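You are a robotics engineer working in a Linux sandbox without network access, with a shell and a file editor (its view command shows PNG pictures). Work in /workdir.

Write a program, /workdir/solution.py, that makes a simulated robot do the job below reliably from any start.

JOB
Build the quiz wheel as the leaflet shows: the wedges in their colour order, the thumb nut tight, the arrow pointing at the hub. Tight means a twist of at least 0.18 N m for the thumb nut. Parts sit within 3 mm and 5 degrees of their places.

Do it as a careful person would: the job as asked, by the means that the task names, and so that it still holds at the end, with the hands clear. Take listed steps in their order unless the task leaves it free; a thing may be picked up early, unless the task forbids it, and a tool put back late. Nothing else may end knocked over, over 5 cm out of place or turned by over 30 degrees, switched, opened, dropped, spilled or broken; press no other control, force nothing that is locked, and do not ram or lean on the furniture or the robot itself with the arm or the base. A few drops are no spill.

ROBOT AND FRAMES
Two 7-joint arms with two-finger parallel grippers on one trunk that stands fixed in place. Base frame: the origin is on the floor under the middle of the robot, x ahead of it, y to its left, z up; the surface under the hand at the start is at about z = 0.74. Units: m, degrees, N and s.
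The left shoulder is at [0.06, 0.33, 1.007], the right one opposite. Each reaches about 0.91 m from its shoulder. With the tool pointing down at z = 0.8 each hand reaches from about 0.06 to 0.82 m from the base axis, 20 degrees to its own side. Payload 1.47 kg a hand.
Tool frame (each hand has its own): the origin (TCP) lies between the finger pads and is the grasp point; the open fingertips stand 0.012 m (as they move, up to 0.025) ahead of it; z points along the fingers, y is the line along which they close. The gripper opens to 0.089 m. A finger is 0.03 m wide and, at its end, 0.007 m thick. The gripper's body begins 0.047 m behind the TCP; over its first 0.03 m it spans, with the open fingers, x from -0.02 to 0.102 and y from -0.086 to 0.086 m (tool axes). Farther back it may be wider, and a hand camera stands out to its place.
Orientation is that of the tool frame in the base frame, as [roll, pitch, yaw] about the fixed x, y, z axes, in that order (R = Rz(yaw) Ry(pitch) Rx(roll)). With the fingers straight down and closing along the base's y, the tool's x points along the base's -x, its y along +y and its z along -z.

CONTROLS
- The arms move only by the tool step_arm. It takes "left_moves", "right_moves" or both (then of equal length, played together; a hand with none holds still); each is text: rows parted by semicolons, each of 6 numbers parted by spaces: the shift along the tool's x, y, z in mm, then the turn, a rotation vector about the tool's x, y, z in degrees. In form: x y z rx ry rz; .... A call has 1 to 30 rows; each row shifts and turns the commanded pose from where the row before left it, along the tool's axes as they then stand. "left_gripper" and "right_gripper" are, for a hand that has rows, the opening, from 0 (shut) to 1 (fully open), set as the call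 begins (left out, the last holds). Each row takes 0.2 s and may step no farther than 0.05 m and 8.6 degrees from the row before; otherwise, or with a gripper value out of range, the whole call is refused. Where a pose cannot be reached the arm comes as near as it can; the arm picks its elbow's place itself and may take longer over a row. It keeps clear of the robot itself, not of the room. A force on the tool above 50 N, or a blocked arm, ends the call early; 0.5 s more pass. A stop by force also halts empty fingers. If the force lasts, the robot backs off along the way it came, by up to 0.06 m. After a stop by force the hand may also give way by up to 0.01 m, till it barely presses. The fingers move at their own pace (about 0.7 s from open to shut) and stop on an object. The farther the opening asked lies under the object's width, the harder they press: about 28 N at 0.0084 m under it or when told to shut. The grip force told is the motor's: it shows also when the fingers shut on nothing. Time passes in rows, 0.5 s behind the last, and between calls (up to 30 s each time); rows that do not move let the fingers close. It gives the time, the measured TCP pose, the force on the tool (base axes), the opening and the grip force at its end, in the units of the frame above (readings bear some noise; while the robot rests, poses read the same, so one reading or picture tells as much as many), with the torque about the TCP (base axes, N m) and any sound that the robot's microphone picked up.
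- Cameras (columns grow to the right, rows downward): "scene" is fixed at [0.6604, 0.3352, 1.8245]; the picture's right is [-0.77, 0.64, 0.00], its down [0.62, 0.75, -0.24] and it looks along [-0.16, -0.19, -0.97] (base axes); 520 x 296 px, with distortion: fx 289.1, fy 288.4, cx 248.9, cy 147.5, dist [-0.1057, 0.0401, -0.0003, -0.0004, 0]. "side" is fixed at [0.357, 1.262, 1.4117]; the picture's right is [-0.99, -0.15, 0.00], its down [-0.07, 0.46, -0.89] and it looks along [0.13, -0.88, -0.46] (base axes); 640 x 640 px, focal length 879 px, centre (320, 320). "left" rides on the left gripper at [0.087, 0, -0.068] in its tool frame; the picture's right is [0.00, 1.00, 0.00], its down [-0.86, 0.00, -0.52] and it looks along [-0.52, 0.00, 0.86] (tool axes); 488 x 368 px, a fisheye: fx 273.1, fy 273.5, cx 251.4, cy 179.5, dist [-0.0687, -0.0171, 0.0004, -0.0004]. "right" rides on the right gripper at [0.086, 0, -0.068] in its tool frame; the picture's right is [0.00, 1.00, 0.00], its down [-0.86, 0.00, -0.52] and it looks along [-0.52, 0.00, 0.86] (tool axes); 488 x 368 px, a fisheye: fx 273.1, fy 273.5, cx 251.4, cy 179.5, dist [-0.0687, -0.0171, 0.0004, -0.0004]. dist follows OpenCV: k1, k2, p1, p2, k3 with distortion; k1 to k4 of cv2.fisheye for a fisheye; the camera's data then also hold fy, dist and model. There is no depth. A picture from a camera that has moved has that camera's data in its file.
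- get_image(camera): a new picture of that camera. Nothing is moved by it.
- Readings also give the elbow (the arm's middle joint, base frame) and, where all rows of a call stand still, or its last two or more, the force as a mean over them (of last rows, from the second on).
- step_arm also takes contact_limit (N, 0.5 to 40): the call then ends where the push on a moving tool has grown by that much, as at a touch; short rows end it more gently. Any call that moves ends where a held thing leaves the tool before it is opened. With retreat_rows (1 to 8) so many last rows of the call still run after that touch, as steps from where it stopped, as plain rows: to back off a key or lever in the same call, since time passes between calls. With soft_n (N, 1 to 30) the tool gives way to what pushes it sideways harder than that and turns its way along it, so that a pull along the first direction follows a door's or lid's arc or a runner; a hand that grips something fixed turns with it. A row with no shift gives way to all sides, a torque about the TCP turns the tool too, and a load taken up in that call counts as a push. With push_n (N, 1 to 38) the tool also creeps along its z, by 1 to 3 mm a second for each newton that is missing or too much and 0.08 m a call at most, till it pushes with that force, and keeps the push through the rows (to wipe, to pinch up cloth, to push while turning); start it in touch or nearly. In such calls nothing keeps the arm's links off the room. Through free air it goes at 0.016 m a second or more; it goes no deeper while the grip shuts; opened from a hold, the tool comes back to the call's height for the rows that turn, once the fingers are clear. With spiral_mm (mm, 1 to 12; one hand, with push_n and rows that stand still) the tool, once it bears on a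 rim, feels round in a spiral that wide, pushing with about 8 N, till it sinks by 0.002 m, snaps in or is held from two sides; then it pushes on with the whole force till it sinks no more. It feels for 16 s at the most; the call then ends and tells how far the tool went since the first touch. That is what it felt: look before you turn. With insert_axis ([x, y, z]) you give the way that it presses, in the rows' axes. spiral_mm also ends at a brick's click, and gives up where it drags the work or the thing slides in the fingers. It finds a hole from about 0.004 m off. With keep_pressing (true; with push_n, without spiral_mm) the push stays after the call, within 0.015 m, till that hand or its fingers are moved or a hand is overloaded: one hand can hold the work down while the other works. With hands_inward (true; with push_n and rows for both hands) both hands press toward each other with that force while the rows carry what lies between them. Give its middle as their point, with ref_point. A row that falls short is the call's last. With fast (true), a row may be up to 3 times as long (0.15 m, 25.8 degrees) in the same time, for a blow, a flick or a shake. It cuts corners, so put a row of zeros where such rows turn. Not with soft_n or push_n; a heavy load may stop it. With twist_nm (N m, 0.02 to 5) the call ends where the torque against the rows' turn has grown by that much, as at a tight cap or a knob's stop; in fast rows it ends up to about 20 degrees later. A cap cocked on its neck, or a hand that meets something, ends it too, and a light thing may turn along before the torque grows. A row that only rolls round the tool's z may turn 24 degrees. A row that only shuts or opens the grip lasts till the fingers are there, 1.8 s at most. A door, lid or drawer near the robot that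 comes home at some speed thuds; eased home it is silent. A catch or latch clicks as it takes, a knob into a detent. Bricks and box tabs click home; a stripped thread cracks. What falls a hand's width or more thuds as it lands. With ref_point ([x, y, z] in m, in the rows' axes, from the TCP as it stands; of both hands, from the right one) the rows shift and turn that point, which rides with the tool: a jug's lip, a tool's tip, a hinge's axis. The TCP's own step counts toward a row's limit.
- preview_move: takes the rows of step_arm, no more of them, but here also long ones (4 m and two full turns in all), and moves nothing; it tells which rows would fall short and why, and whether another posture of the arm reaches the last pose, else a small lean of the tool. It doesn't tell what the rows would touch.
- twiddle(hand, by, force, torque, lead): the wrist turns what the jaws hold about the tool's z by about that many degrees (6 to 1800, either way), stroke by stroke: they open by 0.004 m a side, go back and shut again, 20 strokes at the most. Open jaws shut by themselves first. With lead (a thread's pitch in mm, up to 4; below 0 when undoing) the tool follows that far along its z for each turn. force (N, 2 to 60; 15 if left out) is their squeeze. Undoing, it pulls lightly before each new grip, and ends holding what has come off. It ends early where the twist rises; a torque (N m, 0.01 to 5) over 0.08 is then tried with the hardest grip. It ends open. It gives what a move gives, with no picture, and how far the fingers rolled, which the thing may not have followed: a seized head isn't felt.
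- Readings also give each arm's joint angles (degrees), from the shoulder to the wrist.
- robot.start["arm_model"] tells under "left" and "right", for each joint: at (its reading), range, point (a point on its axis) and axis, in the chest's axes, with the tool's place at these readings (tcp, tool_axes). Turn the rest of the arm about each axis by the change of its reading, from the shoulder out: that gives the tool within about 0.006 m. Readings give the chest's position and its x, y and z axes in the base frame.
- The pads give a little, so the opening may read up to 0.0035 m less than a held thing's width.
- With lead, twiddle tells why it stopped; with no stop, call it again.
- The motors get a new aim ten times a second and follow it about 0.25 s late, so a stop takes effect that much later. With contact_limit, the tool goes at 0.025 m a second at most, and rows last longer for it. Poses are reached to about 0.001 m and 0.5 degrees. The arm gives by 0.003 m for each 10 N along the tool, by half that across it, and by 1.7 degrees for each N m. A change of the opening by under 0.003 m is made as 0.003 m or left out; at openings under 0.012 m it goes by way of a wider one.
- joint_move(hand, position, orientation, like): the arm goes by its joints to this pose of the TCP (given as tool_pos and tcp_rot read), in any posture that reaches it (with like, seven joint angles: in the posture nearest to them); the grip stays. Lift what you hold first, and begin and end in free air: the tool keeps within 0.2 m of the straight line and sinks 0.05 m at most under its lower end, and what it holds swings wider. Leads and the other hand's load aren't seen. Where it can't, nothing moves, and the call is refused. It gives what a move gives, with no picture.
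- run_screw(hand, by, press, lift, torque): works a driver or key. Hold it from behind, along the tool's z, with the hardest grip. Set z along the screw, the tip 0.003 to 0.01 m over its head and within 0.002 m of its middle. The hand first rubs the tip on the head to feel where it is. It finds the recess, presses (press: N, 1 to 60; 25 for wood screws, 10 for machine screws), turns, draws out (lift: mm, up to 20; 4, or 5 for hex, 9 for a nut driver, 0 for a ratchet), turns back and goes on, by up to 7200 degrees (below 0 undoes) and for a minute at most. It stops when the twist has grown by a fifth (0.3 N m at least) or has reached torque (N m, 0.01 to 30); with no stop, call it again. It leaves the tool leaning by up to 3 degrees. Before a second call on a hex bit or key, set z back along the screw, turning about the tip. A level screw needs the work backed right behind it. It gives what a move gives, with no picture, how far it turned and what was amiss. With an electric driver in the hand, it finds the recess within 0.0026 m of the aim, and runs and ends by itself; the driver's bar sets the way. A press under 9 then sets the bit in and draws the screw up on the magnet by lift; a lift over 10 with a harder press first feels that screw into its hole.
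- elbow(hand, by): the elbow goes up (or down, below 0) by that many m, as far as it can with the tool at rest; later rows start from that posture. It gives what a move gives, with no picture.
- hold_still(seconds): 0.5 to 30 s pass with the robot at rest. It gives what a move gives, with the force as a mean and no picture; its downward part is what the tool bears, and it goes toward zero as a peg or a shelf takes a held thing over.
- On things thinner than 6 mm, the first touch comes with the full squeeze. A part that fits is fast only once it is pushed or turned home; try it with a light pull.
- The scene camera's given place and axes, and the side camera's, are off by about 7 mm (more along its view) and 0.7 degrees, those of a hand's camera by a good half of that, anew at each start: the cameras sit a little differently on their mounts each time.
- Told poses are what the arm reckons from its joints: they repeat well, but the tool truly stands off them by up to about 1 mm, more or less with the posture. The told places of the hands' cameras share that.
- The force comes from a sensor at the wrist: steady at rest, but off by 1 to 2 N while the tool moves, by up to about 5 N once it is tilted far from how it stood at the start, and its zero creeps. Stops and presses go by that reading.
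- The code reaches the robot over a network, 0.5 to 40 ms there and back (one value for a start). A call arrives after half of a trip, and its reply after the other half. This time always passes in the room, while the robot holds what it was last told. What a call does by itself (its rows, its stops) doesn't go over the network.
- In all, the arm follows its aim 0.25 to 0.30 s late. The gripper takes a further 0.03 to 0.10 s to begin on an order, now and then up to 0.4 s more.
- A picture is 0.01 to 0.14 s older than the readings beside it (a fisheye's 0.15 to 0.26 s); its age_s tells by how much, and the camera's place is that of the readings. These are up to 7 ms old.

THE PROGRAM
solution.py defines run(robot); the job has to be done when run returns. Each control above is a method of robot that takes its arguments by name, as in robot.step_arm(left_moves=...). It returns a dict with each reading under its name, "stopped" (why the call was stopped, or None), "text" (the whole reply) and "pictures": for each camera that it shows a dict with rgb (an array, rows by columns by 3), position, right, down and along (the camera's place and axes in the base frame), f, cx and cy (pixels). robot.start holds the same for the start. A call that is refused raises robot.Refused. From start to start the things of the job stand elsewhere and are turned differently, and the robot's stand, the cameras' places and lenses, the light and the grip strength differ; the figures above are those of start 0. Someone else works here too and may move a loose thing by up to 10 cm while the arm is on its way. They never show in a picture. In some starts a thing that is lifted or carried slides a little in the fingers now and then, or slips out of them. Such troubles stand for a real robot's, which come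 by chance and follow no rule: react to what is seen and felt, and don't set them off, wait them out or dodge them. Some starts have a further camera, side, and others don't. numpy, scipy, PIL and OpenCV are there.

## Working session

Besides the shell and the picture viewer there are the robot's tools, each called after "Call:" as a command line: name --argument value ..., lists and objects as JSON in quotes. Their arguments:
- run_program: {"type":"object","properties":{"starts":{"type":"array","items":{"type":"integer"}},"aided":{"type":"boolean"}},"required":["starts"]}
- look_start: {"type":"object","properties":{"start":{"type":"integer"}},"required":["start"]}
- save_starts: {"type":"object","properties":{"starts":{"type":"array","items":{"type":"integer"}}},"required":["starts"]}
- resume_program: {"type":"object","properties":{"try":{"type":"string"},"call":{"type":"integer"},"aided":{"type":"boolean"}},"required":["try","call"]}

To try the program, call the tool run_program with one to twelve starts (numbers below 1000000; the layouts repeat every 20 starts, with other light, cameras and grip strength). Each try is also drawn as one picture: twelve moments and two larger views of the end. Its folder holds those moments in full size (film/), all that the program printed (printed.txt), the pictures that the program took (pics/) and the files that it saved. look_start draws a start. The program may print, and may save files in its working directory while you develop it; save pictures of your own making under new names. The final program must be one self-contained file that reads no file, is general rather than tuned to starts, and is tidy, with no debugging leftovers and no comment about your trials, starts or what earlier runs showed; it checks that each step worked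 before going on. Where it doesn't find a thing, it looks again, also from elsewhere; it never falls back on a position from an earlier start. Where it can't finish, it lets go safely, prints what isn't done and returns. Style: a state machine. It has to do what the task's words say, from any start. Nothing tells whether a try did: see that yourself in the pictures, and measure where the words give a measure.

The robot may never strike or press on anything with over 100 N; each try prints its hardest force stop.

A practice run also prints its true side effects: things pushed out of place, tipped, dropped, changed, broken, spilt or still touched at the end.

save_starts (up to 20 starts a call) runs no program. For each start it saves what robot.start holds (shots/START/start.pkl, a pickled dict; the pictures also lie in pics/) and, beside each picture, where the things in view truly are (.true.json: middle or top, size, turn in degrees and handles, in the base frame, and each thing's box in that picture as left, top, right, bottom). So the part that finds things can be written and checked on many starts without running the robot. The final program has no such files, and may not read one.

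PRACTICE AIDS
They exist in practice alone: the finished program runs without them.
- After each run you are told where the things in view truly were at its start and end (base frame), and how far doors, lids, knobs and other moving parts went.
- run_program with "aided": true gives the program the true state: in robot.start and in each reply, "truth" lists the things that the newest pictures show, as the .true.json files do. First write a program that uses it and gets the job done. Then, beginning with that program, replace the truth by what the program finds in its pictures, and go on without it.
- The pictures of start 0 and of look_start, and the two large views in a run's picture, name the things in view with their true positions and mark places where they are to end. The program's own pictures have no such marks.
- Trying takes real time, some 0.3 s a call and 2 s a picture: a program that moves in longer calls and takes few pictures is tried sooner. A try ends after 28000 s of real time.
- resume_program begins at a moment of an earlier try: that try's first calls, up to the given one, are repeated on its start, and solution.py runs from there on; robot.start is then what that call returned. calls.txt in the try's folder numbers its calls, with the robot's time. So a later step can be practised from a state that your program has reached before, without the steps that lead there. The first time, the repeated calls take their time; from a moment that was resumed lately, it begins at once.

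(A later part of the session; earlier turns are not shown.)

```bash
cd /workdir && cat src/a_geom.py src/b_arm.py src/c_view.py
```

```text
import enum
import functools
import itertools

import cv2
import numpy as np
from scipy import ndimage
from scipy.spatial import cKDTree
from scipy.spatial.transform import Rotation

X, Y, Z = np.eye(3)


# ---------------------------------------------------------------- geometry

def unit(v):
    return v / np.maximum(np.linalg.norm(v, axis=-1, keepdims=True), 1e-12)


def spin(vector):
    """Rotation matrix of a rotation vector in radians."""
    return cv2.Rodrigues(np.asarray(vector, float))[0]


def turn(axis, degrees):
    return spin(np.asarray(axis) * np.radians(degrees))


def spin_of(matrix):
    return Rotation.from_matrix(matrix).as_rotvec()


def align(a, b):
    """The least rotation that takes direction a to direction b."""
    normal = np.cross(a, b)
    if np.linalg.norm(normal) < 1e-9 and a @ b < 0:
        return turn(unit(np.cross(a, [0.36, 0.48, 0.8])), 180)
    return spin(unit(normal) * np.arctan2(np.linalg.norm(normal), a @ b))


def angle_between(a, b):
    return np.degrees(np.arctan2(np.linalg.norm(np.cross(a, b)), a @ b))


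def heading(v):
    return np.degrees(np.arctan2(v[1], v[0]))


def along(degrees):
    return turn(Z, degrees)[:, 0]


def wrap(degrees, period=360):
    return (degrees + period / 2) % period - period / 2


def flat_distance(a, b):
    return np.linalg.norm((np.asarray(a) - np.asarray(b))[..., :2], axis=-1)


class Pose:
    """A rigid placement: position p, and axes as the columns of R."""

    def __init__(self, p=(0, 0, 0), R=np.eye(3)):
        self.p = np.array(p, float)
        self.R = np.array(R, float)

    def __matmul__(self, other):
        return Pose(self.p + self.R @ other.p, self.R @ other.R)

    def __call__(self, points):
        return np.asarray(points) @ self.R.T + self.p

    def inverse(self):
        return Pose(-self.R.T @ self.p, self.R.T)

    def shifted(self, by):
        return Pose(self.p + by, self.R)

    def nudged(self, step):
        """Shifted by step[:3] and turned about its origin by step[3:], in the outer axes."""
        return Pose(self.p + step[:3], spin(step[3:6]) @ self.R)

    def levelled(self):
        return Pose(self.p, turn(Z, self.yaw))

    def toward(self, other, share):
        return Pose(self.p + share * (other.p - self.p),
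                    self.R @ spin(share * spin_of(self.R.T @ other.R)))

    def gap(self, other):
        """Distance in metres and angle in degrees to another pose."""
        return (np.linalg.norm(self.p - other.p),
                np.degrees(np.linalg.norm(spin_of(self.R.T @ other.R))))

    @property
    def yaw(self):
        return heading(self.R[:, 0])

    @property
    def tilt(self):
        return angle_between(self.R[:, 2], Z)


def circle(radius, count=48):
    angles = np.arange(count) * 2 * np.pi / count
    return radius * np.c_[np.cos(angles), np.sin(angles)]


def rectangle(x0, x1, y0, y1):
    return np.array([[x0, y0], [x1, y0], [x1, y1], [x0, y1]])


class Prism:
    """A convex outline (anticlockwise) drawn out along z, with sample points on its edges."""

    def __init__(self, outline, z0, z1, step=0.002, hole=False):
        outline = np.asarray(outline, float)
        n = len(outline)
        sides = np.roll(outline, -1, 0) - outline
        outward = unit(np.c_[sides[:, 1], -sides[:, 0], np.zeros(n)])
        self.hole, self.height = hole, z1 - z0
        self.normals = np.vstack([outward, Z, -Z])
        self.offsets = np.r_[(outward[:, :2] * outline).sum(1), z1, -z0]
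        self.corners = np.vstack([np.c_[outline, np.full(n, z)] for z in (z0, z1)])
        rows = []
        for i in range(n):
            j = (i + 1) % n
            low, high = self.corners[i], self.corners[n + i]
            for a, b, faces in ((high, self.corners[n + j], (i, n)),
                                (low, self.corners[j], (i, n + 1)),
                                (low, high, (i, (i - 1) % n))):
                count = max(1, round(np.linalg.norm(b - a) / step))
                rows += [np.r_[a + (b - a) * (k + 0.5) / count, unit(b - a), faces]
                         for k in range(count)]
        rows = np.array(rows)
        self.points, self.tangents = rows[:, :3], rows[:, 3:6]
        self.faces = rows[:, 6:].astype(int)
        self.bulge = unit(self.normals[self.faces].sum(1))
        self.on_top = self.faces[:, 1] == n
        self.upright = self.faces[:, 1] < n

    def entry(self, eye, points):
        """Where the rays from eye (0) through the points (1) enter; inf where they miss."""
        rate = (points - eye) @ self.normals.T
        rate[np.abs(rate) < 1e-12] = 1e-12
        t = (self.offsets - self.normals @ eye) / rate
        enter = np.where(rate < 0, t, 0).max(1)
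        leave = np.where(rate > 0, t, np.inf).min(1)
        return np.where(enter < leave, enter, np.inf)

    def depth(self, points):
        """How far inside the points are; negative outside."""
        return (self.offsets - points @ self.normals.T).min(-1)


# ---------------------------------------------------------------- the arms

class Setback(Exception):
    """A step did not work out; the state machine may try it again."""


FULL_OPENING = 0.089
STILL = "0 0 0 0 0 0"
FELL_SHORT = "the arm fell short"
DOWN = np.diag([1.0, -1.0, -1.0])
CAMERA_PLACE = np.array([0.087, 0.0, -0.068])
LINE_OF_SIGHT = turn(Y, -24) @ Z        # clear of the fingers, near the picture's middle


def hand_axes(yaw, lean=0.0):
    """Fingers down with the camera toward yaw; lean swings the fingertips that way too."""
    return turn(Z, yaw) @ DOWN @ turn(Y, lean)


class Rig:
    """The robot and its newest readings."""

    def __init__(self, robot):
        self.robot, self.reading = robot, robot.start

    def call(self, control, **arguments):
        try:
            self.reading = getattr(self.robot, control)(**arguments)
        except self.robot.Refused as refusal:
            raise Setback(f"{control} was refused: {refusal}") from refusal
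        return self.reading.get("stopped") or ""


class Arm:
    """One arm: its kinematics, its moves and its camera."""

    def __init__(self, rig, hand):
        self.rig, self.hand, self.camera = rig, hand, Camera()
        start = rig.robot.start
        model = start["arm_model"][hand]
        chest = Pose(start["chest position"], np.array(start["chest axes"]).T)
        self.zero, self.limits = np.array(model["at"]), np.array(model["range"])
        self.pivots = chest(model["point"])
        self.axes = unit(np.array(model["axis"]) @ chest.R.T)
        self.zero_tool = chest @ Pose(model["tcp"], np.array(model["tool_axes"]).T)
        self.shoulder = self.pivots[0]
        self.side = np.sign(self.shoulder[1])
        self.resync()

    def read(self, name):
        return np.array(self.rig.reading[f"{self.hand}_{name}"], float)

    @property
    def tool(self):
        axes = Rotation.from_euler("xyz", self.read("tcp_rot"), degrees=True).as_matrix()
        return Pose(self.read("tool_pos"), axes)

    @property
    def width(self):
        return float(self.read("grip_width"))

    def bearing(self, point):
        return heading(np.asarray(point) - self.shoulder)

    def forward(self, joints):
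        link, pivots, axes = Pose(), [], []
        for pivot, axis, change in zip(self.pivots, self.axes, joints - self.zero):
            pivots.append(link(pivot))
            axes.append(link.R @ axis)
            rotation = turn(axis, change)
            link = link @ Pose(pivot - rotation @ pivot, rotation)
        return link @ self.zero_tool, np.array(pivots), np.array(axes)

    def posture(self, goal):
        """Elbow-up joint angles for a tool pose, or None if it is out of easy reach."""
        first = -self.side * self.bearing(goal.p)
        joints = np.array([first, 10, 5, 110, 0, 60, self.side * self.roll(goal)], float)
        low, high = self.limits.T.copy()
        low[3], low[6], high[6] = 32, -400, 400
        for count in range(60):
            tool, pivots, axes = self.forward(joints)
            error = np.r_[goal.p - tool.p, 0.3 * spin_of(goal.R @ tool.R.T)]
            if np.linalg.norm(error) < 5e-4 and count > 5:
                joints[6] = wrap(joints[6])
                easy = abs(joints[2]) < 75 and joints[5] > 15 and abs(joints[6]) < 155
                return joints if easy else None
            jacobian = np.vstack([np.cross(axes, tool.p - pivots).T, 0.3 * axes.T])
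            if joints[3] >= high[3] and count > 5:
                jacobian[:, 3] = 0
            inverse = jacobian.T @ np.linalg.inv(jacobian @ jacobian.T + 1e-4 * np.eye(6))
            step = np.degrees(inverse @ error)
            joints = np.clip(joints + step * min(1, 20 / np.abs(step).max()), low, high)
        return None

    def roll(self, pose):
        """How far the camera is turned from pointing away from the shoulder."""
        upright = align(pose.R[:, 2], -Z) @ pose.R
        return wrap(heading(upright[:, 0]) - self.bearing(pose.p))

    def line(self, start, goal, step):
        """Poses along a straight line, rolling the way round that the last joint allows."""
        leans = [spin_of(align(-Z, pose.R[:, 2])) for pose in (start, goal)]
        yaws = [self.bearing(pose.p) + self.roll(pose) for pose in (start, goal)]
        if start.gap(goal)[1] < 20:
            yaws[1] = yaws[0] + wrap(yaws[1] - yaws[0])
        degrees = abs(yaws[1] - yaws[0]) + np.degrees(np.linalg.norm(leans[1] - leans[0]))
        count = int(max(1, np.ceil(start.gap(goal)[0] / step), np.ceil(degrees / 8)))
        return [Pose(start.p + s * (goal.p - start.p),
                     spin(leans[0] + s * (leans[1] - leans[0]))
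                     @ hand_axes(yaws[0] + s * (yaws[1] - yaws[0])))
                for s in np.arange(1, count + 1) / count]

    def vantage(self, spot, distance, roll=0.0, lean=0.0):
        """A pose from which the camera sees the spot from that distance. The hand tilts in
        toward the shoulder or out as it must, to stay within reach."""
        bearing, inward = self.bearing(spot), 30 * ramp(flat_distance(spot, self.shoulder), 0.40, 0.18)
        for tilt in sorted(range(-40, 41, 5), key=abs):
            axes = turn(along(bearing + 90), inward + tilt) @ hand_axes(bearing + roll, lean)
            pose = Pose(spot - axes @ (CAMERA_PLACE + distance * LINE_OF_SIGHT), axes)
            if self.posture(pose) is not None:
                return pose
        raise Setback(f"the {self.hand} hand cannot look at {np.round(spot, 2)}")

    def resync(self):
        """Take the measured pose for the commanded one."""
        self.aim, self.samples = self.tool, 1

    def step(self, rows, opening=None, **options):
        arguments = {f"{self.hand}_moves": ";".join(rows), **options}
        if opening is not None:
            arguments[f"{self.hand}_gripper"] = float(np.clip(opening / FULL_OPENING, 0, 1))
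        return self.rig.call("step_arm", **arguments)

    def follow(self, poses, opening=None, **options):
        """Go through the poses. Gives the reason if the robot stopped on the way."""
        for first in range(0, len(poses), 28):
            rows = []
            for pose in poses[first:first + 28]:
                move = self.aim.inverse() @ pose
                rows.append(" ".join(f"{value:.4f}" for value in
                                     np.r_[move.p * 1000, np.degrees(spin_of(move.R))]))
                self.aim = pose
            stopped = self.step(rows + [STILL], opening, **options)
            distance, angle = self.aim.gap(self.tool)
            if stopped or distance > 0.004 or angle > 2.5:
                self.resync()
                return stopped or FELL_SHORT
            if distance > 0.0015:
                self.samples = 0
            if np.linalg.norm(self.read("force")) < 4:
                self.samples = min(self.samples + 1, 5)
                self.aim = self.aim.toward(self.tool, 1 / self.samples)
        return ""

    def route(self, goals, step):
        """Poses along straight lines from goal to goal."""
        poses = [self.aim]
        for goal in goals:
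            if goal is goals[-1] or max(poses[-1].gap(goal)) > 1e-5:
                poses += self.line(poses[-1], goal, step)
        return poses[1:]

    def go(self, *goals, opening=None, step=0.035):
        """Move through free air. An arm that only fell short gets a second try."""
        stopped = self.follow(self.route(goals, step), opening)
        if stopped == FELL_SHORT and self.aim.gap(goals[-1])[0] < 0.02:
            stopped = self.follow(self.route(goals[-1:], step))
        if stopped:
            raise Setback(f"{self.hand} hand: {stopped}")

    def settle(self, goal):
        """Go to a nearby pose, and make up for what the arm lands off it."""
        self.go(goal, step=0.01)
        for _ in range(2):
            if flat_distance(self.tool.p, goal.p) > 0.0003:
                self.go(self.aim.shifted((goal.p - self.tool.p) * [1, 1, 0]))

    def feel(self, *goals, force=4, step=0.002):
        """Move slowly till the hand meets something; tells whether it did."""
        return bool(self.follow(self.route(goals, step), contact_limit=force))

    def press_down(self, force, **options):
        self.step([STILL] * (2 + force // 5), push_n=force, insert_axis=(self.aim.R.T @ -Z).tolist(), **options)
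        self.resync()

    def set_opening(self, opening):
        self.step([STILL] * 3, opening)

    def swing_to(self, goal):
        """Go by the joints, high above the table, into the elbow-up posture."""
        orientation = Rotation.from_matrix(goal.R).as_euler("xyz", degrees=True)
        stopped = self.rig.call("joint_move", hand=self.hand, position=goal.p.tolist(),
                                orientation=orientation.tolist(),
                                like=self.posture(goal).tolist())
        self.resync()
        if stopped:
            raise Setback(f"{self.hand} arm: {stopped}")

    def look(self):
        self.rig.call("hold_still", seconds=0.5)
        picture = self.rig.robot.get_image(camera=self.hand)["pictures"][self.hand]
        return View(picture, self.camera, self.tool, self.width)


# ---------------------------------------------------------------- pictures

class Camera:
    """What is learned about a hand camera: the error of its mount and its colour cast."""

    def __init__(self):
        self.error = np.zeros(6)
        self.gain = np.ones(3)


def finger_tip(width):
    """How far the fingertips stand ahead of the TCP at this opening."""
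    return np.sqrt(0.055 ** 2 - (width / 2 - 0.009) ** 2) - 0.030


def finger_blocks(width):
    """The room that fingers and gripper body take up in the hand camera's picture."""
    inner, tip = width / 2, finger_tip(width)
    spans = [(0.0165, inner - 0.0005, inner + 0.009, tip + 0.0015),
             (0.0185, inner - 0.0005, inner + 0.018, tip - 0.019),
             (0.021, max(inner - 0.02, 0.0), inner + 0.04, tip - 0.048)]
    blocks = [Prism(rectangle(-x, x, *sorted((side * y0, side * y1))), -0.1, z, step=1)
              for x, y0, y1, z in spans for side in (-1, 1)]
    return blocks + [Prism(rectangle(-0.04, 0.04, -0.06, 0.06), -0.1, -0.046, step=1)]


class View:
    """One picture of a fisheye hand camera, with the hand's pose and opening. The camera's
    place is reckoned from the hand's, so that what is seen can be reached as it is seen."""

    def __init__(self, picture, camera, tool, width):
        self.camera, self.tool = camera, tool
        self.raw = picture["rgb"].astype(np.float32)
        axes = np.c_[picture["right"], picture["down"], picture["along"]]
        self.told = Pose(tool(CAMERA_PLACE), Rotation.from_matrix(axes).as_matrix())
        self.focal = np.array([picture["f"], picture.get("fy", picture["f"])])
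        self.centre = np.array([picture["cx"], picture["cy"]])
        self.dist = np.r_[np.asarray(picture["dist"], float)[3::-1], 1.0]
        self.fingers = finger_blocks(width)
        self.maps = {}

    @property
    def pose(self):
        return self.told @ Pose().nudged(self.camera.error)

    def project(self, points, pose=None):
        pose = pose or self.pose
        local = (np.asarray(points) - pose.p) @ pose.R
        radius = np.maximum(np.hypot(local[..., 0], local[..., 1]), 1e-9)
        theta = np.minimum(np.arctan2(radius, local[..., 2]), 1.5)
        bent = theta * np.polyval(self.dist, theta ** 2)
        return local[..., :2] * (bent / radius)[..., None] * self.focal + self.centre

    def rays(self, pixels):
        offset = (np.asarray(pixels, float) - self.centre) / self.focal
        table = np.linspace(0, 1.4, 400)
        theta = np.interp(np.linalg.norm(offset, axis=-1),
                          table * np.polyval(self.dist, table ** 2), table)[..., None]
        return np.concatenate([unit(offset) * np.sin(theta), np.cos(theta)], -1) @ self.pose.R.T

    def on_plane(self, pixels, height):
        rays, eye = self.rays(pixels), self.pose.p
        return eye + rays * (height - eye[2]) / np.minimum(rays[..., 2:], -1e-3)

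    def sees(self, points, margin=4):
        """Which points lie in the picture and are not behind the hand itself."""
        pixels = self.project(points)
        size = np.array(self.raw.shape[1::-1])
        good = ((pixels > margin) & (pixels < size - 1 - margin)).all(1)
        good &= np.linalg.norm((pixels - self.centre) / self.focal, axis=1) < 0.86
        to_tool = self.tool.inverse()
        eye, local = to_tool(self.pose.p), to_tool(points)
        for block in self.fingers:
            good &= block.entry(eye, local) > 1
        return good

    def map(self, name):
        """The white-balanced picture ("rgb"), or how much each pixel shows a named colour."""
        if name not in self.maps:
            if name == "rgb":
                self.maps[name] = self.raw * self.camera.gain.astype(np.float32)
            else:
                self.maps[name] = colour_score(self.map("rgb"), name)
        return self.maps[name]

    def sample(self, name, pixels):
        image = self.map(name)
        pixels = np.asarray(pixels, np.float32)
        if pixels.size == 0:
            return np.zeros(pixels.shape[:-1] + image.shape[2:], np.float32)
        grid = pixels if pixels.ndim == 3 else pixels[None]
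        values = cv2.remap(image, grid, None, cv2.INTER_LINEAR, borderMode=cv2.BORDER_REPLICATE)
        return values if pixels.ndim == 3 else values[0]
```

```bash
cd /workdir && cat src/d_fit.py src/e_parts.py src/h_bench.py
```

```text
# ---------------------------------------------------------------- fitting shapes to pictures

# Hue, the hue's half width, and the saturations between which a colour fades in.
COLOURS = {"red": (358, 13, 0.35, 0.6), "yellow": (47, 8, 0.6, 0.8), "green": (130, 35, 0.25, 0.5),
           "blue": (224, 22, 0.3, 0.55), "wood": (36, 14, 0.1, 0.25),
           "reddish": (6, 24, 0.35, 0.6), "yellowish": (42, 15, 0.6, 0.8),
           "faint red": (358, 16, 0.2, 0.35), "faint yellow": (47, 11, 0.3, 0.45),
           "faint green": (130, 35, 0.15, 0.3), "faint blue": (224, 22, 0.2, 0.35)}


def ramp(value, low, high):
    return np.clip((value - low) / (high - low), 0, 1)


def colour_score(rgb, name):
    """From 0 to 1, how well each pixel shows the named colour."""
    hsv = cv2.cvtColor(cv2.GaussianBlur(rgb, (0, 0), 0.6), cv2.COLOR_RGB2HSV)
    hue, saturation, value = np.moveaxis(hsv, -1, 0)
    if name == "black":
        score = ramp(value, 85, 55) * ramp(saturation * value, 28, 16)
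    elif name == "pale":
        score = ramp(value, 35, 60) * ramp(saturation, 0.28, 0.16)
    elif name == "steel":
        score = np.maximum(ramp(value, 140, 110), ramp(saturation, 0.28, 0.16))
    elif name == "orange":
        score = (ramp(saturation * (1 - hue / 60), 0.33, 0.42) * ramp(hue, 9, 14)
                 * ramp(value, 15, 35))
    else:
        middle, spread, low, high = COLOURS[name]
        score = (ramp(np.abs(wrap(hue - middle)), spread + 3, spread - 3)
                 * ramp(saturation, low, high) * ramp(value, 15, 35))
    return score.astype(np.float32)


class Shape:
    """A part as prisms. Its colour helps to tell its edges from others: by "outline" only
    those against the background count, by "top" those of its top faces, by "all" both.
    The edges show so far inside the true ones as trim tells."""

    def __init__(self, prisms, colour, edges, caps=(), trim=0.0):
        self.prisms, self.colour, self.edges, self.caps, self.trim = prisms, colour, edges, caps, trim
        self.solids = [prism for prism in prisms if not prism.hole] + list(caps)
        self.cloud = np.vstack([part for solid in self.solids
                                for part in (solid.corners, solid.points[~solid.upright])])

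    @property
    def members(self):
        return [(self, Pose())]

    def using(self, edges, trim=0.0, colour=None):
        return Shape(self.prisms, colour or self.colour, edges, self.caps, trim)

    def entry(self, pose, eye, points):
        back = pose.inverse()
        return np.min([solid.entry(back(eye), back(points)) for solid in self.solids], 0)

    def corners(self, pose):
        return pose(np.vstack([solid.corners for solid in self.solids]))

    def contour(self, pose, view, others=()):
        """Visible edge points in the shape's own frame, with their pixels and outward normals."""
        eye = pose.inverse()(view.pose.p)
        found = []
        for prism in self.prisms:
            ahead = (prism.normals @ eye - prism.offsets)[prism.faces]
            facing = ahead > 0
            outline = facing.sum(1) == 1
            sight = np.linalg.norm(prism.points - eye, axis=1)
            side_pixels = view.focal[0] * prism.height * ahead[:, 0] / sight ** 2
            rim = prism.on_top & facing[:, 1]
            if prism.hole:
                keep = rim
            elif self.edges == "outline":
                keep = outline
            else:
                keep = rim & ((side_pixels < 0.4) | (side_pixels > 4))
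                if self.edges == "all":
                    keep |= outline & ~rim & (side_pixels > 0.4) | outline & prism.upright
            points, tangents = prism.points[keep], prism.tangents[keep]
            across = unit(np.cross(tangents, points - eye))
            side = np.where(outline[:, None], prism.bulge, prism.normals[prism.faces[:, 0]])
            if prism.hole:
                side = -prism.normals[prism.faces[:, 0]]
            across *= np.where((across * side[keep]).sum(1) < 0, -1, 1)[:, None]
            free = np.ones(len(points), bool)
            for solid in self.solids:
                if solid is not prism and not prism.hole:
                    limit = np.inf if self.edges == "outline" else 0.995
                    for shift in (-0.0012, 0.0012):
                        free &= solid.entry(eye, points + shift * across) >= limit
            found.append(np.c_[points - self.trim * across, tangents, across][free])
        found = np.vstack(found)
        world = pose(found[:, :3])
        if len(found):
            free = view.sees(world)
            for shape, where in others:
                blends = self.edges == "outline" and shape.colour == self.colour
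                free &= shape.entry(where, view.pose.p, world) >= (np.inf if blends else 0.995)
            found, world = found[free], world[free]
        pixels = view.project(world)
        tangent = view.project(world + 1e-4 * found[:, 3:6] @ pose.R.T) - pixels
        across = view.project(world + 1e-4 * found[:, 6:9] @ pose.R.T) - pixels
        normals = unit(tangent[:, ::-1] * [1, -1])
        normals *= np.sign((normals * across).sum(1))[:, None]
        return found[:, :3], pixels, normals


class Group:
    """Shapes at fixed places in one frame, to be fitted as a whole."""

    def __init__(self, members):
        self.members = members


def find_edges(view, shape, pixels, normals, reach):
    """Offset of the likeliest edge along each normal, in pixels, and how clear it is."""
    steps = np.arange(-reach - 3, reach + 3.1, 0.5)
    lines = pixels[:, None] + steps[None, :, None] * normals[:, None]
    aside = normals[:, None, ::-1] * [1, -1]
    profile = sum(view.sample("rgb", lines + k * aside) for k in (-1, 0, 1)) / 3
    slope = ndimage.gaussian_filter1d(profile, 1.4, axis=1, order=1) * 2
    level = ndimage.gaussian_filter1d(profile.max(2), 3, axis=1)
    strength = np.linalg.norm(slope, axis=2) * np.sqrt(120 / (level + 20))
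    colour = view.sample(shape.colour, lines)
    inside, outside = colour[:, 2:-10], colour[:, 10:-2]
    if shape.edges == "outline":
        gate = np.maximum(inside, colour[:, :-12]) * (1 - np.minimum(outside, colour[:, 12:]))
    else:
        gate = np.maximum(inside, 0.6 * (shape.edges == "all")) * (1 - 0.5 * outside)
    middle, before, after = strength[:, 6:-6], strength[:, 5:-7], strength[:, 7:-5]
    clearness = (middle >= before) * (middle > after) * gate * np.sqrt(middle)
    best = np.argmax(clearness * np.exp(-0.5 * (steps[6:-6] / reach) ** 2), 1)
    pick = np.arange(len(pixels)), best
    bend = np.minimum(before[pick] - 2 * middle[pick] + after[pick], -1e-6)
    offset = steps[6:-6][best] + np.clip(0.25 * (before[pick] - after[pick]) / bend, -0.25, 0.25)
    return offset, ramp(clearness[pick], 0.7, 2.0)


class Fit:
    """A fitted pose, and the share of the shape's visible edges that the pictures bear out."""

    def __init__(self, pose, support, count):
        self.pose, self.support, self.count = pose, support, count


def match_edges(shape, pose, views, reach, others):
    matches, members = [], shape.members
    for view, (member, place) in itertools.product(views, members):
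        around = [(other, pose @ where) for other, where in members if where is not place]
        points, pixels, normals = member.contour(pose @ place, view, around + list(others))
        if len(points):
            offset, weight = find_edges(view, member, pixels, normals, reach)
            matches.append((view, place(points), pixels + offset[:, None] * normals, normals, weight))
    return matches


def solve(residuals, weights, start, prior, spread, scale):
    """Robust Gauss-Newton steps on residuals(x), with x drawn toward prior by spread."""
    x = np.array(start, float)
    base = residuals(x)
    jacobian = np.stack([(residuals(x + 1e-6 * e) - base) / 1e-6 for e in np.eye(len(x))], 1)
    stiffness = 1 / np.asarray(spread, float) ** 2
    step = np.zeros(len(x))
    for _ in range(5):
        w = weights / (1 + ((base + jacobian @ step) / scale) ** 2) ** 2 / max(scale, 1) ** 2
        step = -np.linalg.solve(jacobian.T @ (w[:, None] * jacobian) + np.diag(stiffness),
                                jacobian.T @ (w * base) + stiffness * (x - prior))
    return x + step


def fit_shape(shape, guess, views, spread, reaches=(8, 5, 3, 2, 2), others=(), axes=np.eye(3)):
    """Move a shape from guess till its edges meet those in the views. spread holds how far
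    it may be off: metres along the three axes, then degrees about them."""
    spread = np.r_[spread[:3], np.radians(spread[3:]), 0.15]
    x = np.zeros(7)

    def placed(v):
        return guess.nudged(np.r_[axes @ v[:3], axes @ v[3:6]])

    for reach in reaches:
        matches = match_edges(shape, placed(x), views, reach, others)
        if not matches:
            return Fit(guess, 0.0, 0)

        def residuals(v):
            pose = placed(v)
            return np.concatenate([((view.project(pose(points)) - seen) * normals).sum(1) + v[6]
                                   for view, points, seen, normals, _ in matches])

        weights = np.concatenate([match[4] for match in matches])
        x = solve(residuals, weights, x, np.zeros(7), spread, reach / 2)
    near = weights * ramp(np.abs(residuals(x)), 1.4, 0.7)
    return Fit(placed(x), near.mean(), len(near))


def track(shape, guesses, view, spread, others=(), axes=np.eye(3)):
    """Fit a shape close to the first guess; where that fit is poor, try wide around them all."""
    near = fit_shape(shape, guesses[0], [view], spread, (5, 3, 2, 2), others, axes)
    if near.support > 0.9:
        return near
    fits = [fit_shape(shape, guess, [view], 2.5 * np.array(spread), (18, 13, 9, 6, 4, 3, 2, 2), others, axes)
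            for guess in guesses]
    far = max(fits, key=lambda fit: fit.support * (fit.count > 45))
    return far if far.count > 45 and far.support > max(0.7, near.support + 0.08) else near


def calibrate(camera, views, shape, guess):
    """Find the camera's mount error together with the pose of a level shape that stands
    still in all the views, at a known height. Gives that pose and its support."""
    spread = np.r_[[0.004] * 3, [0.008] * 3, 0.02, 0.02, 0.00001, 0.2, 0.2]
    x = np.r_[camera.error, np.zeros(5)]

    def placed(v):
        return guess.nudged(np.r_[v[6:9], 0, 0, v[9]])

    def residuals(v):
        mount, pose = Pose().nudged(v[:6]), placed(v)
        return np.concatenate([
            ((view.project(pose(points), view.told @ mount) - seen) * normals).sum(1) + v[10]
            for view, points, seen, normals, _ in matches])

    for reach in (14, 10, 7, 5, 3, 2, 2):
        matches = match_edges(shape, placed(x), views, reach, ())
        weights = np.concatenate([match[4] for match in matches])
        x = solve(residuals, weights, x, np.zeros(len(x)), spread, reach / 2)
        camera.error = x[:6]
    return placed(x), (weights * ramp(np.abs(residuals(x)), 1.4, 0.7)).mean()


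# ---------------------------------------------------------------- the parts

def ring(radius, bore, height, colour, edges):
    """A ring whose origin is the middle of its underside."""
    return Shape([Prism(circle(radius, 40), 0, height), Prism(circle(bore, 20), 0, height, hole=True)],
                 colour, edges)


def wedge_outline():
    inner, outer, gap, half = 0.021, 0.095, 0.00038, np.radians(22.5)
    arc = np.linspace(-1, 1, 9) * (half - np.arcsin(gap / outer))
    y = inner * np.tan(half) - gap / np.cos(half)
    outline = np.vstack([[inner, -y], outer * np.c_[np.cos(arc), np.sin(arc)], [inner, y]])
    return outline - [KNOB_RADIUS, 0]


WEDGE_ORDER = ("green", "red", "yellow", "blue") * 2    # anticlockwise, from the arrow's left

BASE_HEIGHT = 0.022
SHOULDER_HEIGHT, STUD_HEIGHT = 0.0425, 0.0615           # of the axle, above the base
SOCKET_DISTANCE, SOCKET_DEPTH = 0.122, 0.018
BOARD_HEIGHT = 0.012
COLLAR_HEIGHT, DISC_HEIGHT, NUT_HEIGHT = 0.012, 0.009, 0.016
DISH_FLOOR, DISH_RIM, HUB_HEIGHT = 0.005, 0.012, 0.030
KNOB_RADIUS = 0.0495                                    # from the axle to a seated wedge's knob
WEDGE_HEIGHT, KNOB_HEIGHT = 0.010, 0.026
HEAD_BOTTOM, ARROW_HEIGHT = 0.0623, 0.074

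# The base's origin is at the axle's foot, with x toward the socket.
BASE_OUTLINE = rectangle(-0.115, 0.145, -0.085, 0.085)
BASE = Shape([Prism(BASE_OUTLINE, -BASE_HEIGHT, 0, step=0.004),
              Prism(rectangle(-0.006, 0.006, -0.006, 0.006) + [SOCKET_DISTANCE, 0], -0.01, 0,
                    hole=True)],
             "wood", "top", caps=[Prism(circle(0.007, 12), 0, STUD_HEIGHT)])
# The parts board's origin is the middle of its top; its pegs and holder stand along -x.
BOARD_OUTLINE = rectangle(-0.150, 0.150, -0.152, 0.152)
BOARD = Shape([Prism(BOARD_OUTLINE, -BOARD_HEIGHT, 0, step=0.006)], "wood", "top")
PEGS = Shape([Prism(circle(0.003, 8) + [-0.118, y], 0, 0.006) for y in (0.110, 0.040, -0.030)],
             "wood", "top")
HOLDER_PLACE = Pose([-0.118, -0.115, 0.024])
HOLDER = Shape([Prism(rectangle(-0.014, 0.014, -0.014, 0.014), -0.024, 0),
                Prism(rectangle(-0.0063, 0.0063, -0.0063, 0.0063), -0.02, 0, hole=True)], "wood", "top")
# The leaflet's origin is the middle of its lower edge, with x up its face.
LEAFLET = Shape([Prism(rectangle(0, 0.32, -0.3, 0.3), -0.1, 0, step=0.02)], None, None)
COLLAR = ring(0.015, 0.0073, COLLAR_HEIGHT, "pale", "top")
DISC = ring(0.0229, 0.0046, DISC_HEIGHT, "steel", "top")
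NUT = Shape([Prism(circle(0.0156, 40), 0.004, NUT_HEIGHT),
             Prism(circle(0.004, 16), 0, NUT_HEIGHT, hole=True)], "orange", "all")
DISH = Shape([Prism(circle(0.0998, 120), 0, DISH_RIM, step=0.005)], "black", "outline",
             caps=[Prism(circle(0.020, 20), 0, HUB_HEIGHT)])
# A wedge's origin is under its knob, with x toward its rim.
WEDGES = {colour: Shape([Prism(wedge_outline(), 0, WEDGE_HEIGHT, step=0.0025)], colour, "outline",
                        caps=[Prism(circle(0.0068, 12), WEDGE_HEIGHT, KNOB_HEIGHT)])
          for colour in WEDGE_ORDER}
# The arrow's origin is the foot of its post, with x toward its point.
HEAD_OUTLINE = np.array([[-7, -13.6], [6.5, -13.6], [41.4, 0], [6.5, 13.6], [-7, 13.6]]) / 1000
ARROW = Shape([Prism(rectangle(-0.006, 0.006, -0.006, 0.006), 0, HEAD_BOTTOM),
               Prism(HEAD_OUTLINE, HEAD_BOTTOM, ARROW_HEIGHT)], "orange", "outline")


def wedge(number):
    return WEDGES[WEDGE_ORDER[number]]


def laid_wedge(number):
    """A wedge as it shows in the dish, where even a colour paled by glare tells it from the rest."""
    return wedge(number).using("top", colour=f"faint {WEDGE_ORDER[number]}")


# ---------------------------------------------------------------- what is on the table

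class Part:
    """A kind of part: its shape, its finder, the support that a close look has to give it,
    and the ways to grip it."""

    def __init__(self, name, shape, find, sure, grips):
        self.name, self.shape, self.find, self.sure, self.grips = name, shape, find, sure, grips
        self.is_wedge = shape in WEDGES.values()
        if self.is_wedge:       # its flanks take on the tint of its neighbours in the dish
            tinted = {"red": "reddish", "yellow": "yellowish"}
            self.as_held = shape.using("outline", colour=tinted.get(shape.colour))
        else:                   # the rings' edges are bevelled
            self.as_held = shape.using("all", trim=0.0004 * (shape in (COLLAR, DISC, NUT)))


class Held:
    """The part in a hand, with its pose in the tool frame and the pose it was taken from."""

    def __init__(self, part, grip, origin):
        self.part, self.grip, self.pose, self.origin = part, grip, grip.in_hand, origin

    def fingers(self, tool):
        """The hand, as something that hides the part from the other hand's camera."""
        return [(hand_shape(self.grip.width, self.grip.width), tool)]


class Bench:
    """What is known about the table. Each arm keeps its own pose of the base, as the two
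    reckon their places a little differently; assembled parts are kept relative to it."""

    SLAB = Shape([Prism(rectangle(-1, 1, -1, 1), -0.3, 0, step=9)], None, None)

    def __init__(self):
        self.table, self.middle, self.board = 0.74, None, None
        self.bases = {}     # arm: the base's pose
        self.loose = {}     # part: the poses in which such parts lie about
        self.fallen = {}    # part: the spot over which it left the fingers
        self.built = {}     # part: its place on the base
        self.wheel = {}     # number in the colour order: that wedge's place on the base

    def move_base(self, arm, pose):
        move = (pose @ self.bases[arm].inverse()).levelled()
        move.p[2] = 0
        self.bases = {each: (move @ base).levelled() for each, base in self.bases.items()}

    def assembly(self, arm):
        placed = ([(part.shape, place) for part, place in self.built.items()]
                  + [(wedge(number), place) for number, place in self.wheel.items()])
        return [(shape, self.bases[arm] @ place) for shape, place in placed]

    def landmark(self):
        """The base, with the dish if that is on it."""
        dish = [(DISH.using("top"), place) for part, place in self.built.items() if part.shape is DISH]
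        return Group([(BASE.using("all"), Pose())] + dish)

    def slot(self, number):
        """The place for a wedge: the free arc is shared among those that are still to come."""
        angle = 45 * (number + 1)
        if self.wheel:
            back = next(k for k in range(1, 9) if (number - k) % 8 in self.wheel)
            ahead = next(k for k in range(1, 9) if (number + k) % 8 in self.wheel)
            first, last = (heading(self.wheel[k % 8](0.02 * X)) for k in (number - back, number + ahead))
            angle = first + back * (45 + wrap(last - first - 45 * (back + ahead)) / (back + ahead))
        return Pose(R=turn(Z, angle)) @ Pose([KNOB_RADIUS, 0, COLLAR_HEIGHT + DISH_FLOOR])

    def holder(self):
        return [(HOLDER, self.board @ HOLDER_PLACE)] if self.board else []

    def lying(self, skip=None):
        return [(part.shape, pose) for part, poses in self.loose.items()
                for pose in poses if pose is not skip]

    def fixtures(self):
        """The table, and the leaflet that leans back just behind the middle of the work."""
        return [(self.SLAB, Pose(self.table * Z)), (LEAFLET, Pose(self.middle + 0.17 * X, turn(Y, -59)))]

    def obstacles(self, arm):
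        things = self.fixtures() + [(BASE, self.bases[arm])]
        if self.board:
            things += [(BOARD, self.board), (PEGS, self.board)] + self.holder()
        return things + self.assembly(arm)

    def grounded(self, shape, pose):
        """The pose, raised a little if it would have the part sunk in the table or the board."""
        ground = self.fixtures()[:1] + [(BOARD, self.board)] * bool(self.board)
        for rise in np.arange(0, 0.0031, 0.0005):
            if all(clearance(shape, pose.shifted(rise * Z), *thing) > -0.0005 for thing in ground):
                return pose.shifted(rise * Z)
        return pose

    def is_built(self, arm, part, pose):
        return any(shape is part.shape and np.linalg.norm(where.p - pose.p) < 0.012
                   for shape, where in self.assembly(arm))


def catalogue(bench):
    """The parts by name."""
    def rings(shape):
        return lambda views: find_rings(views, bench.table, shape)

    def wedges(colour):
        return lambda views: find_wedges(views, bench.table, WEDGES[colour])

    def arrow(views):
        return find_arrow(views, bench.table,
                          bench.holder() + [thing for thing in bench.lying() if thing[0] is NUT])

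    def dish(views):
        return find_dish(views, bench.table)

    parts = [Part("collar", COLLAR, rings(COLLAR), 0.65, round_grips(0.030, (0.002, 0.005), 48)),
             Part("dish", DISH, dish, 0.7, round_grips(0.040, (0.012,))),
             Part("disc", DISC, rings(DISC), 0.55, round_grips(0.046, (0.0016, 0.004), 36)),
             Part("nut", NUT, rings(NUT), 0.7, round_grips(0.0315, (0.005, 0.008))),
             Part("arrow", ARROW, arrow, 0.72, head_grips() + post_grips() + moving_grips())]
    parts += [Part(f"{colour} wedge", WEDGES[colour], wedges(colour), 0.72, knob_grips())
              for colour in WEDGES]
    return {part.name: part for part in parts}
```

```bash
cd /workdir && cat src/f_find.py src/g_plan.py
```

```text
# ---------------------------------------------------------------- finding the parts

NEAREST = 0.17      # nothing of the job lies nearer to the robot than this x


def balance_colours(view):
    """Set the camera's colour gains so that the table reads grey."""
    brightest, darkest = view.raw.max(2), view.raw.min(2)
    pale = view.raw[(brightest > 70) & (brightest < 250) & (darkest > 0.75 * brightest)]
    if len(pale) > 1000:
        view.camera.gain = 1 / np.median(pale / pale.mean(1, keepdims=True), 0)
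        view.maps.clear()


def level(shift, height, yaw):
    """The spread for fitting something that lies level."""
    return [shift, shift, height, 0.01, 0.01, yaw]


def loose(shift, degrees):
    """The spread for fitting something that may lean."""
    return [shift] * 3 + [degrees] * 3


def best_apart(fits, apart, count):
    """The likely fits that rest on so many edge points, best first, one to a place."""
    kept = []
    for fit in sorted(fits, key=lambda fit: -fit.support):
        if (fit.support > 0.5 and fit.count > count
                and all(flat_distance(fit.pose.p, other.pose.p) > apart for other in kept)):
            kept.append(fit)
    return kept


def match_outline(view, colour, outline, height, yaws, least, hidden=0.0):
    """Level poses at which an outline has the colour just inside it and none just outside,
    leaving out what lies within the hidden radius."""
    cell = (view.pose.p[2] - height) / 90
    steps = np.arange(-120, 120) * cell
    points = view.on_plane(view.centre, height) + steps[None, :, None] * X + steps[:, None, None] * Y
    coarse = points[::4, ::4]
    seen = view.sees(coarse.reshape(-1, 3)).reshape(coarse.shape[:2])
    chart = (view.sample(colour, view.project(points)) - 0.5) * np.kron(seen, np.ones((4, 4)))
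    size = np.linalg.norm(outline, axis=1).max()
    half, scores = int(size / cell) + 5, []
    shown = np.hypot(*np.mgrid[-half:half + 1, -half:half + 1]) * cell >= hidden
    for yaw in yaws:
        mask = np.zeros((2 * half + 1,) * 2, np.uint8)
        corners = outline @ turn(Z, yaw)[:2, :2].T / cell + half
        cv2.fillPoly(mask, [np.round(corners * 16).astype(np.int32)], 1, shift=4)
        inside = shown & (mask > 0) & (ndimage.distance_transform_edt(mask) < 3.5)
        outside = shown & (mask == 0) & (ndimage.distance_transform_edt(1 - mask) < 3.5)
        stencil = inside / inside.sum() - outside / outside.sum()
        scores.append(cv2.filter2D(chart, -1, stencil, borderType=cv2.BORDER_CONSTANT))
    best, score, found = np.argmax(scores, 0), np.max(scores, 0), []
    while len(found) < 5 and score.max() > least:
        peak = np.unravel_index(np.argmax(score), score.shape)
        found.append(Pose(points[peak], turn(Z, yaws[best[peak]])))
        score[flat_distance(points, points[peak]) < 0.5 * size] = -1
    return found


def hole_contrast(view, spot, radius):
    """How much a spot on a level wooden face differs from the wood around it."""
    spots = spot + np.c_[np.vstack([[0, 0], circle(radius, 8)]), np.zeros(9)]
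    colours = view.sample("rgb", view.project(spots))
    around = np.median(colours[1:], 0)
    return view.sees(spots[:1])[0] * np.abs(colours[0] / (around + 1) - 1).max()


def find_base(view, table, shape):
    """The base's pose, with the socket telling its ends apart; None if it is not in view.
    The shape is that of the base alone, or of the base with the dish that covers it."""
    middle, covered = BASE_OUTLINE.mean(0), len(shape.members) > 1
    fits = []
    for guess in match_outline(view, "wood", BASE_OUTLINE - middle, table + BASE_HEIGHT,
                               range(-90, 90, 4), 0.45 - 0.1 * covered, 0.118 * covered):
        for half_turn in (0, 180):
            pose = guess @ Pose(R=turn(Z, half_turn)) @ Pose(-np.r_[middle, 0])
            fit = fit_shape(shape, pose, [view], level(0.01, 0.01, 5))
            socket = hole_contrast(view, fit.pose(SOCKET_DISTANCE * X), 0.014)
            if socket > 0.3 and fit.support > 0.7:
                fits.append(fit)
    return next((fit.pose for fit in best_apart(fits, 0.1, 110)), None)


def find_board(views, table):
    """The parts board's pose, with the arrow's holder telling its corners apart; or None."""
    best, best_score = None, 0.5
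    for guess in match_outline(views[0], "wood", BOARD_OUTLINE, table + BOARD_HEIGHT,
                               range(-45, 45, 3), 0.3):
        for quarter in range(0, 360, 90):
            fit = fit_shape(BOARD, guess @ Pose(R=turn(Z, quarter)), views, level(0.01, 0.001, 4))
            holder = fit_shape(HOLDER, fit.pose @ HOLDER_PLACE, views, level(0.002, 0.001, 2), (3, 2))
            hole = np.mean([hole_contrast(view, holder.pose.p, 0.011) for view in views])
            if fit.support > 0.5 and holder.support + hole > best_score:
                best, best_score = fit.pose, holder.support + hole
    return best


def find_dish(views, table):
    fits = [fit_shape(DISH, guess.shifted(-DISH_RIM * Z), views, [0.01, 0.01, 0.015, 4, 4, 0.01])
            for height in (0.02, 0.05)
            for guess in match_outline(views[0], "black", circle(0.1), table + height, [0], 0.5)]
    return best_apart(fits, 0.05, 100)


def find_wedges(views, table, shape):
    """Wedges of one colour, of which one may lie on another."""
    fits = [fit_shape(shape, guess.shifted(-0.007 * Z), views, loose(0.01, 10), (10, 7, 5, 3, 2, 2))
            for height in (0.013, 0.05)
            for guess in match_outline(views[0], shape.colour, wedge_outline(), table + height,
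                                       range(0, 360, 10), 0.45)]
    fits = sorted(best_apart(fits, 0.035, 90), key=lambda fit: fit.pose.p[2])
    for k in range(1, len(fits)):
        below = [(shape, fit.pose) for fit in fits[:k]]
        fits[k] = fit_shape(shape, fits[k].pose, views, loose(0.005, 10), (5, 3, 2, 2), below)
    return best_apart(fits, 0.035, 90)


def blobs(view, mask, table, least, most):
    """The pixels of each patch in the mask that would cover between least and most m^2."""
    count, labels, stats, centres = cv2.connectedComponentsWithStats(mask.astype(np.uint8))
    pixel_size = np.linalg.norm(view.on_plane(centres[1:], table + 0.02) - view.pose.p,
                                axis=1) / view.focal[0]
    areas = stats[1:, cv2.CC_STAT_AREA] * pixel_size ** 2
    return [np.argwhere(labels == 1 + index)[:, ::-1]
            for index in np.flatnonzero((areas > least) & (areas < most))]


def pair_blobs(views, found, table, miss):
    """Blobs of two views whose middles lie on rays that meet just above the table."""
    eyes = np.array([view.pose.p for view in views])
    rays = [[view.rays(blob.mean(0)) for blob in some] for view, some in zip(views, found)]
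    for (first, a), (second, b) in itertools.product(*map(zip, found, rays)):
        lengths = np.linalg.lstsq(np.c_[a, -b], eyes[1] - eyes[0], rcond=None)[0]
        ends = eyes + lengths[:, None] * [a, b]
        if np.linalg.norm(ends[0] - ends[1]) < miss and -0.01 < ends[0, 2] - table < 0.1 and ends[0, 0] > NEAREST:
            yield ends.mean(0), (first, second)


def find_bores(view, table, shape):
    """Dark spots of about the size of a ring's bore, with the ring's colour around them."""
    radius = shape.prisms[1].offsets[0]
    rgb = cv2.GaussianBlur(view.map("rgb"), (0, 0), 0.7)
    light = rgb.min(2) if shape.colour == "pale" else rgb.max(2)
    size = int(1.2 * radius * view.focal[0] / (view.pose.p[2] - table - 0.04)) + 2
    face = cv2.morphologyEx(light, cv2.MORPH_CLOSE,
                            cv2.getStructuringElement(cv2.MORPH_ELLIPSE, (2 * size + 1,) * 2))
    found = []
    for share in (0.66, 0.5, 0.8):
        for blob in blobs(view, (light < share * face) & (face > 45), table, 0.5 * radius ** 2, 5.7 * radius ** 2):
            spread = np.linalg.cholesky(np.cov(blob.T, bias=True) + 0.3 * np.eye(2))
            around = blob.mean(0) + circle(2.8, 16) @ spread.T
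            if (view.sample(shape.colour, around).mean() > 0.6 and np.linalg.cond(spread) < 3.5
                    and all(np.linalg.norm(blob.mean(0) - other.mean(0)) > 2 for other in found)):
                found.append(blob)
    return found


def find_rings(views, table, shape):
    """Rings, level or leaning, found by their bores."""
    leans = [turn(along(360 * k / count), lean)
             for lean, count in ((0, 1), (25, 6), (48, 10)) for k in range(count)]
    fits = []

    def faces_cameras(pose):
        return all(angle_between(pose.R[:, 2], view.pose.p - pose.p) < 72 for view in views)

    for top, _ in pair_blobs(views, [find_bores(view, table, shape) for view in views], table, 0.003):
        guesses = [Pose(top - axes[:, 2] * shape.prisms[1].height, axes) for axes in leans]
        for guess in filter(faces_cameras, guesses):
            fits.append(fit_shape(shape, guess, views, loose(0.004, 15), (5, 3, 2, 2)))
            if fits[-1].support > 0.93:
                break
    return best_apart([fit for fit in fits if faces_cameras(fit.pose)], 0.015, 50)


def find_arrow(views, table, others=()):
    """The arrow in any attitude, found by comparing its silhouette with the orange patches."""
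    found = []
    for view in views:
        mask = view.map("orange") > 0.5
        for shape, pose in others:
            if shape.colour == "orange":
                hull = cv2.convexHull(view.project(shape.corners(pose)).astype(np.int32))
                mask &= cv2.fillConvexPoly(np.zeros(mask.shape, np.uint8), hull, 1) == 0
        found.append(blobs(view, mask, table, 0.0005, 0.004))
    grid = np.mgrid[-0.006:0.042:0.006, -0.012:0.013:0.006, 0.003:0.074:0.008].reshape(3, -1).T
    body = grid[np.max([solid.depth(grid) for solid in ARROW.solids], 0) > -0.0005]
    middle = body.mean(0)
    attitudes = Rotation.random(2500, random_state=0).as_matrix()
    guesses = [pose @ Pose(-0.022 * Z, turn(Z, yaw))
               for shape, pose in others if shape is HOLDER for yaw in range(0, 360, 90)]
    for centre, patches in pair_blobs(views, found, table, 0.015):
        cost = np.zeros(len(attitudes))
        for view, patch in zip(views, patches):
            shadow = view.project(centre + (body - middle) @ attitudes.transpose(0, 2, 1))
            shadow += patch.mean(0) - shadow.mean(1, keepdims=True)
            cost += cKDTree(patch).query(shadow)[0].mean(1)
            for pixel in patch[::len(patch) // 30 + 1]:
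                cost += np.linalg.norm(shadow - pixel, axis=2).min(1) / 30
        guesses += [Pose(centre - axes @ middle, axes) for axes in attitudes[np.argsort(cost)[:10]]]
    fits = [fit_shape(ARROW, guess, views, loose(0.03, 25), (12, 9, 6, 4, 3, 2, 2), others)
            for guess in guesses]
    return best_apart(fits, 0.1, 80)


# ---------------------------------------------------------------- choosing a grip

@functools.lru_cache(maxsize=None)
def hand_shape(width, opening):
    """The room that a hand sweeps as its fingers close from opening to width."""
    inner, outer, tip = width / 2, opening / 2, finger_tip(width)
    fingers = [(0.012, 0.007, 0.0, 0.003), (0.015, 0.008, 0.003, 0.019), (0.017, 0.016, 0.019, 0.048)]
    prisms = [Prism(rectangle(-x, x, *sorted((side * inner, side * (outer + thick)))),
                    tip - back, tip - front, step=0.005)
              for x, thick, front, back in fingers for side in (-1, 1)]
    body = [(rectangle(-0.020, 0.020, -outer - 0.04, outer + 0.04), -0.077, tip - 0.048),
            (rectangle(0.020, 0.108, -0.025, 0.025), -0.16, -0.047),
            (rectangle(-0.048, 0.048, -0.06, 0.06), -0.25, -0.077)]
    return Shape(prisms + [Prism(*block, step=0.015) for block in body], None, None)


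def clearance(shape, pose, other, other_pose):
    """Roughly the least distance between two shapes; negative where they overlap."""
    least = 0.03
    for a, b, relation in ((shape, other, other_pose.inverse() @ pose),
                           (other, shape, pose.inverse() @ other_pose)):
        points = relation(a.cloud)
        for solid in b.solids:
            low, high = solid.corners.min(0) - 0.03, solid.corners.max(0) + 0.03
            near = points[((points > low) & (points < high)).all(1)]
            if len(near):
                least = min(least, -solid.depth(near).max())
    return least


def crowding(hand, tool, obstacles, margin=0.0):
    """A cost for how near the hand comes to the obstacles; inf if it would touch one. The
    leaflet's place is only roughly known, so its room is costly rather than barred."""
    cost = 0.0
    for shape, pose in obstacles:
        gap = clearance(hand, tool, shape, pose) - margin
        if shape is LEAFLET:
            cost += 200 * max(0, 0.005 - gap)
        elif gap < 0.0004:
            return np.inf
        else:
            cost += 1.5 * ramp(gap, 0.005, 0.0) ** 2
    return cost


def strain(arm, tool):
    """A cost for leaning the hand, and for turning it near the last joint's limit."""
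    return (angle_between(tool.R[:, 2], -Z) / 30) ** 2 + (arm.roll(tool) / 130) ** 4


def cheapest(options, further_cost, patience=30):
    """The best of (cost, option) pairs and its cost, after adding a cost that is slow to find.
    The search ends after so many options that are possible at all."""
    best, least = None, np.inf
    for cost, option in sorted(options, key=lambda pair: pair[0]):
        if cost >= least or patience == 0:
            break
        total = cost + further_cost(option)
        patience -= total < np.inf
        if total < least:
            best, least = option, total
    return best, least


class Grip:
    """A way to take a part: the fingertips' pose in the part's frame, and the widths. The
    hand may sink on from there till the fingertips rest on the part, and the closing pads
    may twist the part about its z. in_hand is its pose in the tool frame after that."""

    def __init__(self, tips, width, slack, cost, kind="round", sink=0.0, twist=0):
        self.tool = tips @ Pose(-finger_tip(width) * Z)
        self.in_hand = (self.tool @ Pose(sink * Z)).inverse() @ Pose(R=turn(Z, twist))
        self.width, self.opening, self.kind, self.sink = width, width + 2 * slack, kind, sink
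        self.cost = cost + (0.007 - slack) * 200

    @property
    def hand(self):
        return hand_shape(self.width, self.opening)

    def fouls(self, shape):
        """Whether the hand would meet the part itself anywhere but at the pads."""
        return any(clearance(hand_shape(width, self.opening), self.tool, shape, Pose()) < least
                   for width, least in ((self.width + 0.003, -0.001), (self.opening, 0.0012)))


def round_grips(width, heights, lean=0):
    """Grips across something round, with the fingertips near the first height if they can."""
    grips = []
    for yaw, pitch, height, slack in itertools.product(
            range(0, 360, 15), range(-lean, lean + 1, 12), heights, (0.007, 0.0035)):
        aside = 0.005 * np.sign(pitch) * along(yaw)
        lift = 0.008 * np.sin(np.radians(abs(pitch)))
        grips.append(Grip(Pose(aside + (height + lift) * Z, hand_axes(yaw, pitch)), width, slack,
                          (pitch / 18) ** 2 + 0.5 * (pitch != 0) + 600 * abs(height - heights[0])))
    return grips


def knob_grips():
    """Grips on a wedge's knob, best upright and with the camera over the wedge."""
    return [Grip(Pose((WEDGE_HEIGHT + 0.0025 + abs(pitch) / 4500) * Z, hand_axes(yaw, pitch)), 0.013, slack,
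                 (yaw / 75) ** 4 + abs(pitch) / 3, sink=0.0025)
            for yaw in range(-120, 121, 10) for pitch in (0, -15, 15) for slack in (0.007, 0.0035)]


def head_grips():
    """Grips on the two parallel flanks of the arrow's head."""
    middle = np.array([-0.001, 0, HEAD_BOTTOM + 0.006])
    return [Grip(Pose(middle, hand_axes(yaw, pitch)) @ Pose(0.012 * Z), 0.028, slack,
                 (pitch / 40) ** 2, "head")
            for yaw in (0, 180) for pitch in range(-40, 41, 10) for slack in (0.007, 0.0035)]


def post_grips():
    """Grips across the arrow's post, which leave the head free for the other hand."""
    grips = []
    for side, roll, pitch, flip, height, depth, slack in itertools.product(
            range(0, 360, 90), (-20, -10, 0, 10, 20), range(-45, 31, 15), (0, 180),
            (0.005, 0.012, 0.021, 0.030), (0.006, 0.003, 0.0005), (0.007, 0.0035)):
        axes = turn(Z, side + roll) @ turn(Y, 90 - pitch) @ turn(Z, flip)
        cost = (roll / 16) ** 2 + (pitch / 40) ** 2 + abs(height - 0.021) * 40 + (0.006 - depth) * 400
        grips.append(Grip(Pose(height * Z, axes) @ Pose(depth * Z), 0.012, slack, cost, "post", twist=roll))
    return grips


def moving_grips():
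    """Grips on the two faces of the arrow's point, or on its foot and head, good only for
    moving it out of a tight spot."""
    pinches = [([x, 0, HEAD_BOTTOM + 0.006], 0.012, 5 + x * 50) for x in (0.023, 0.028)]
    pinches.append(([0, 0, ARROW_HEIGHT / 2], ARROW_HEIGHT, 6))
    return [Grip(Pose(middle, turn(Z, side) @ turn(X, 90) @ turn(Z, flip)) @ Pose(depth * Z),
                 width, slack, cost - depth * 200, "moving")
            for (middle, width, cost), side, flip, depth, slack in itertools.product(
                pinches, range(0, 360, 15), (0, 180), (0.006, 0.002), (0.007, 0.0035))]
```

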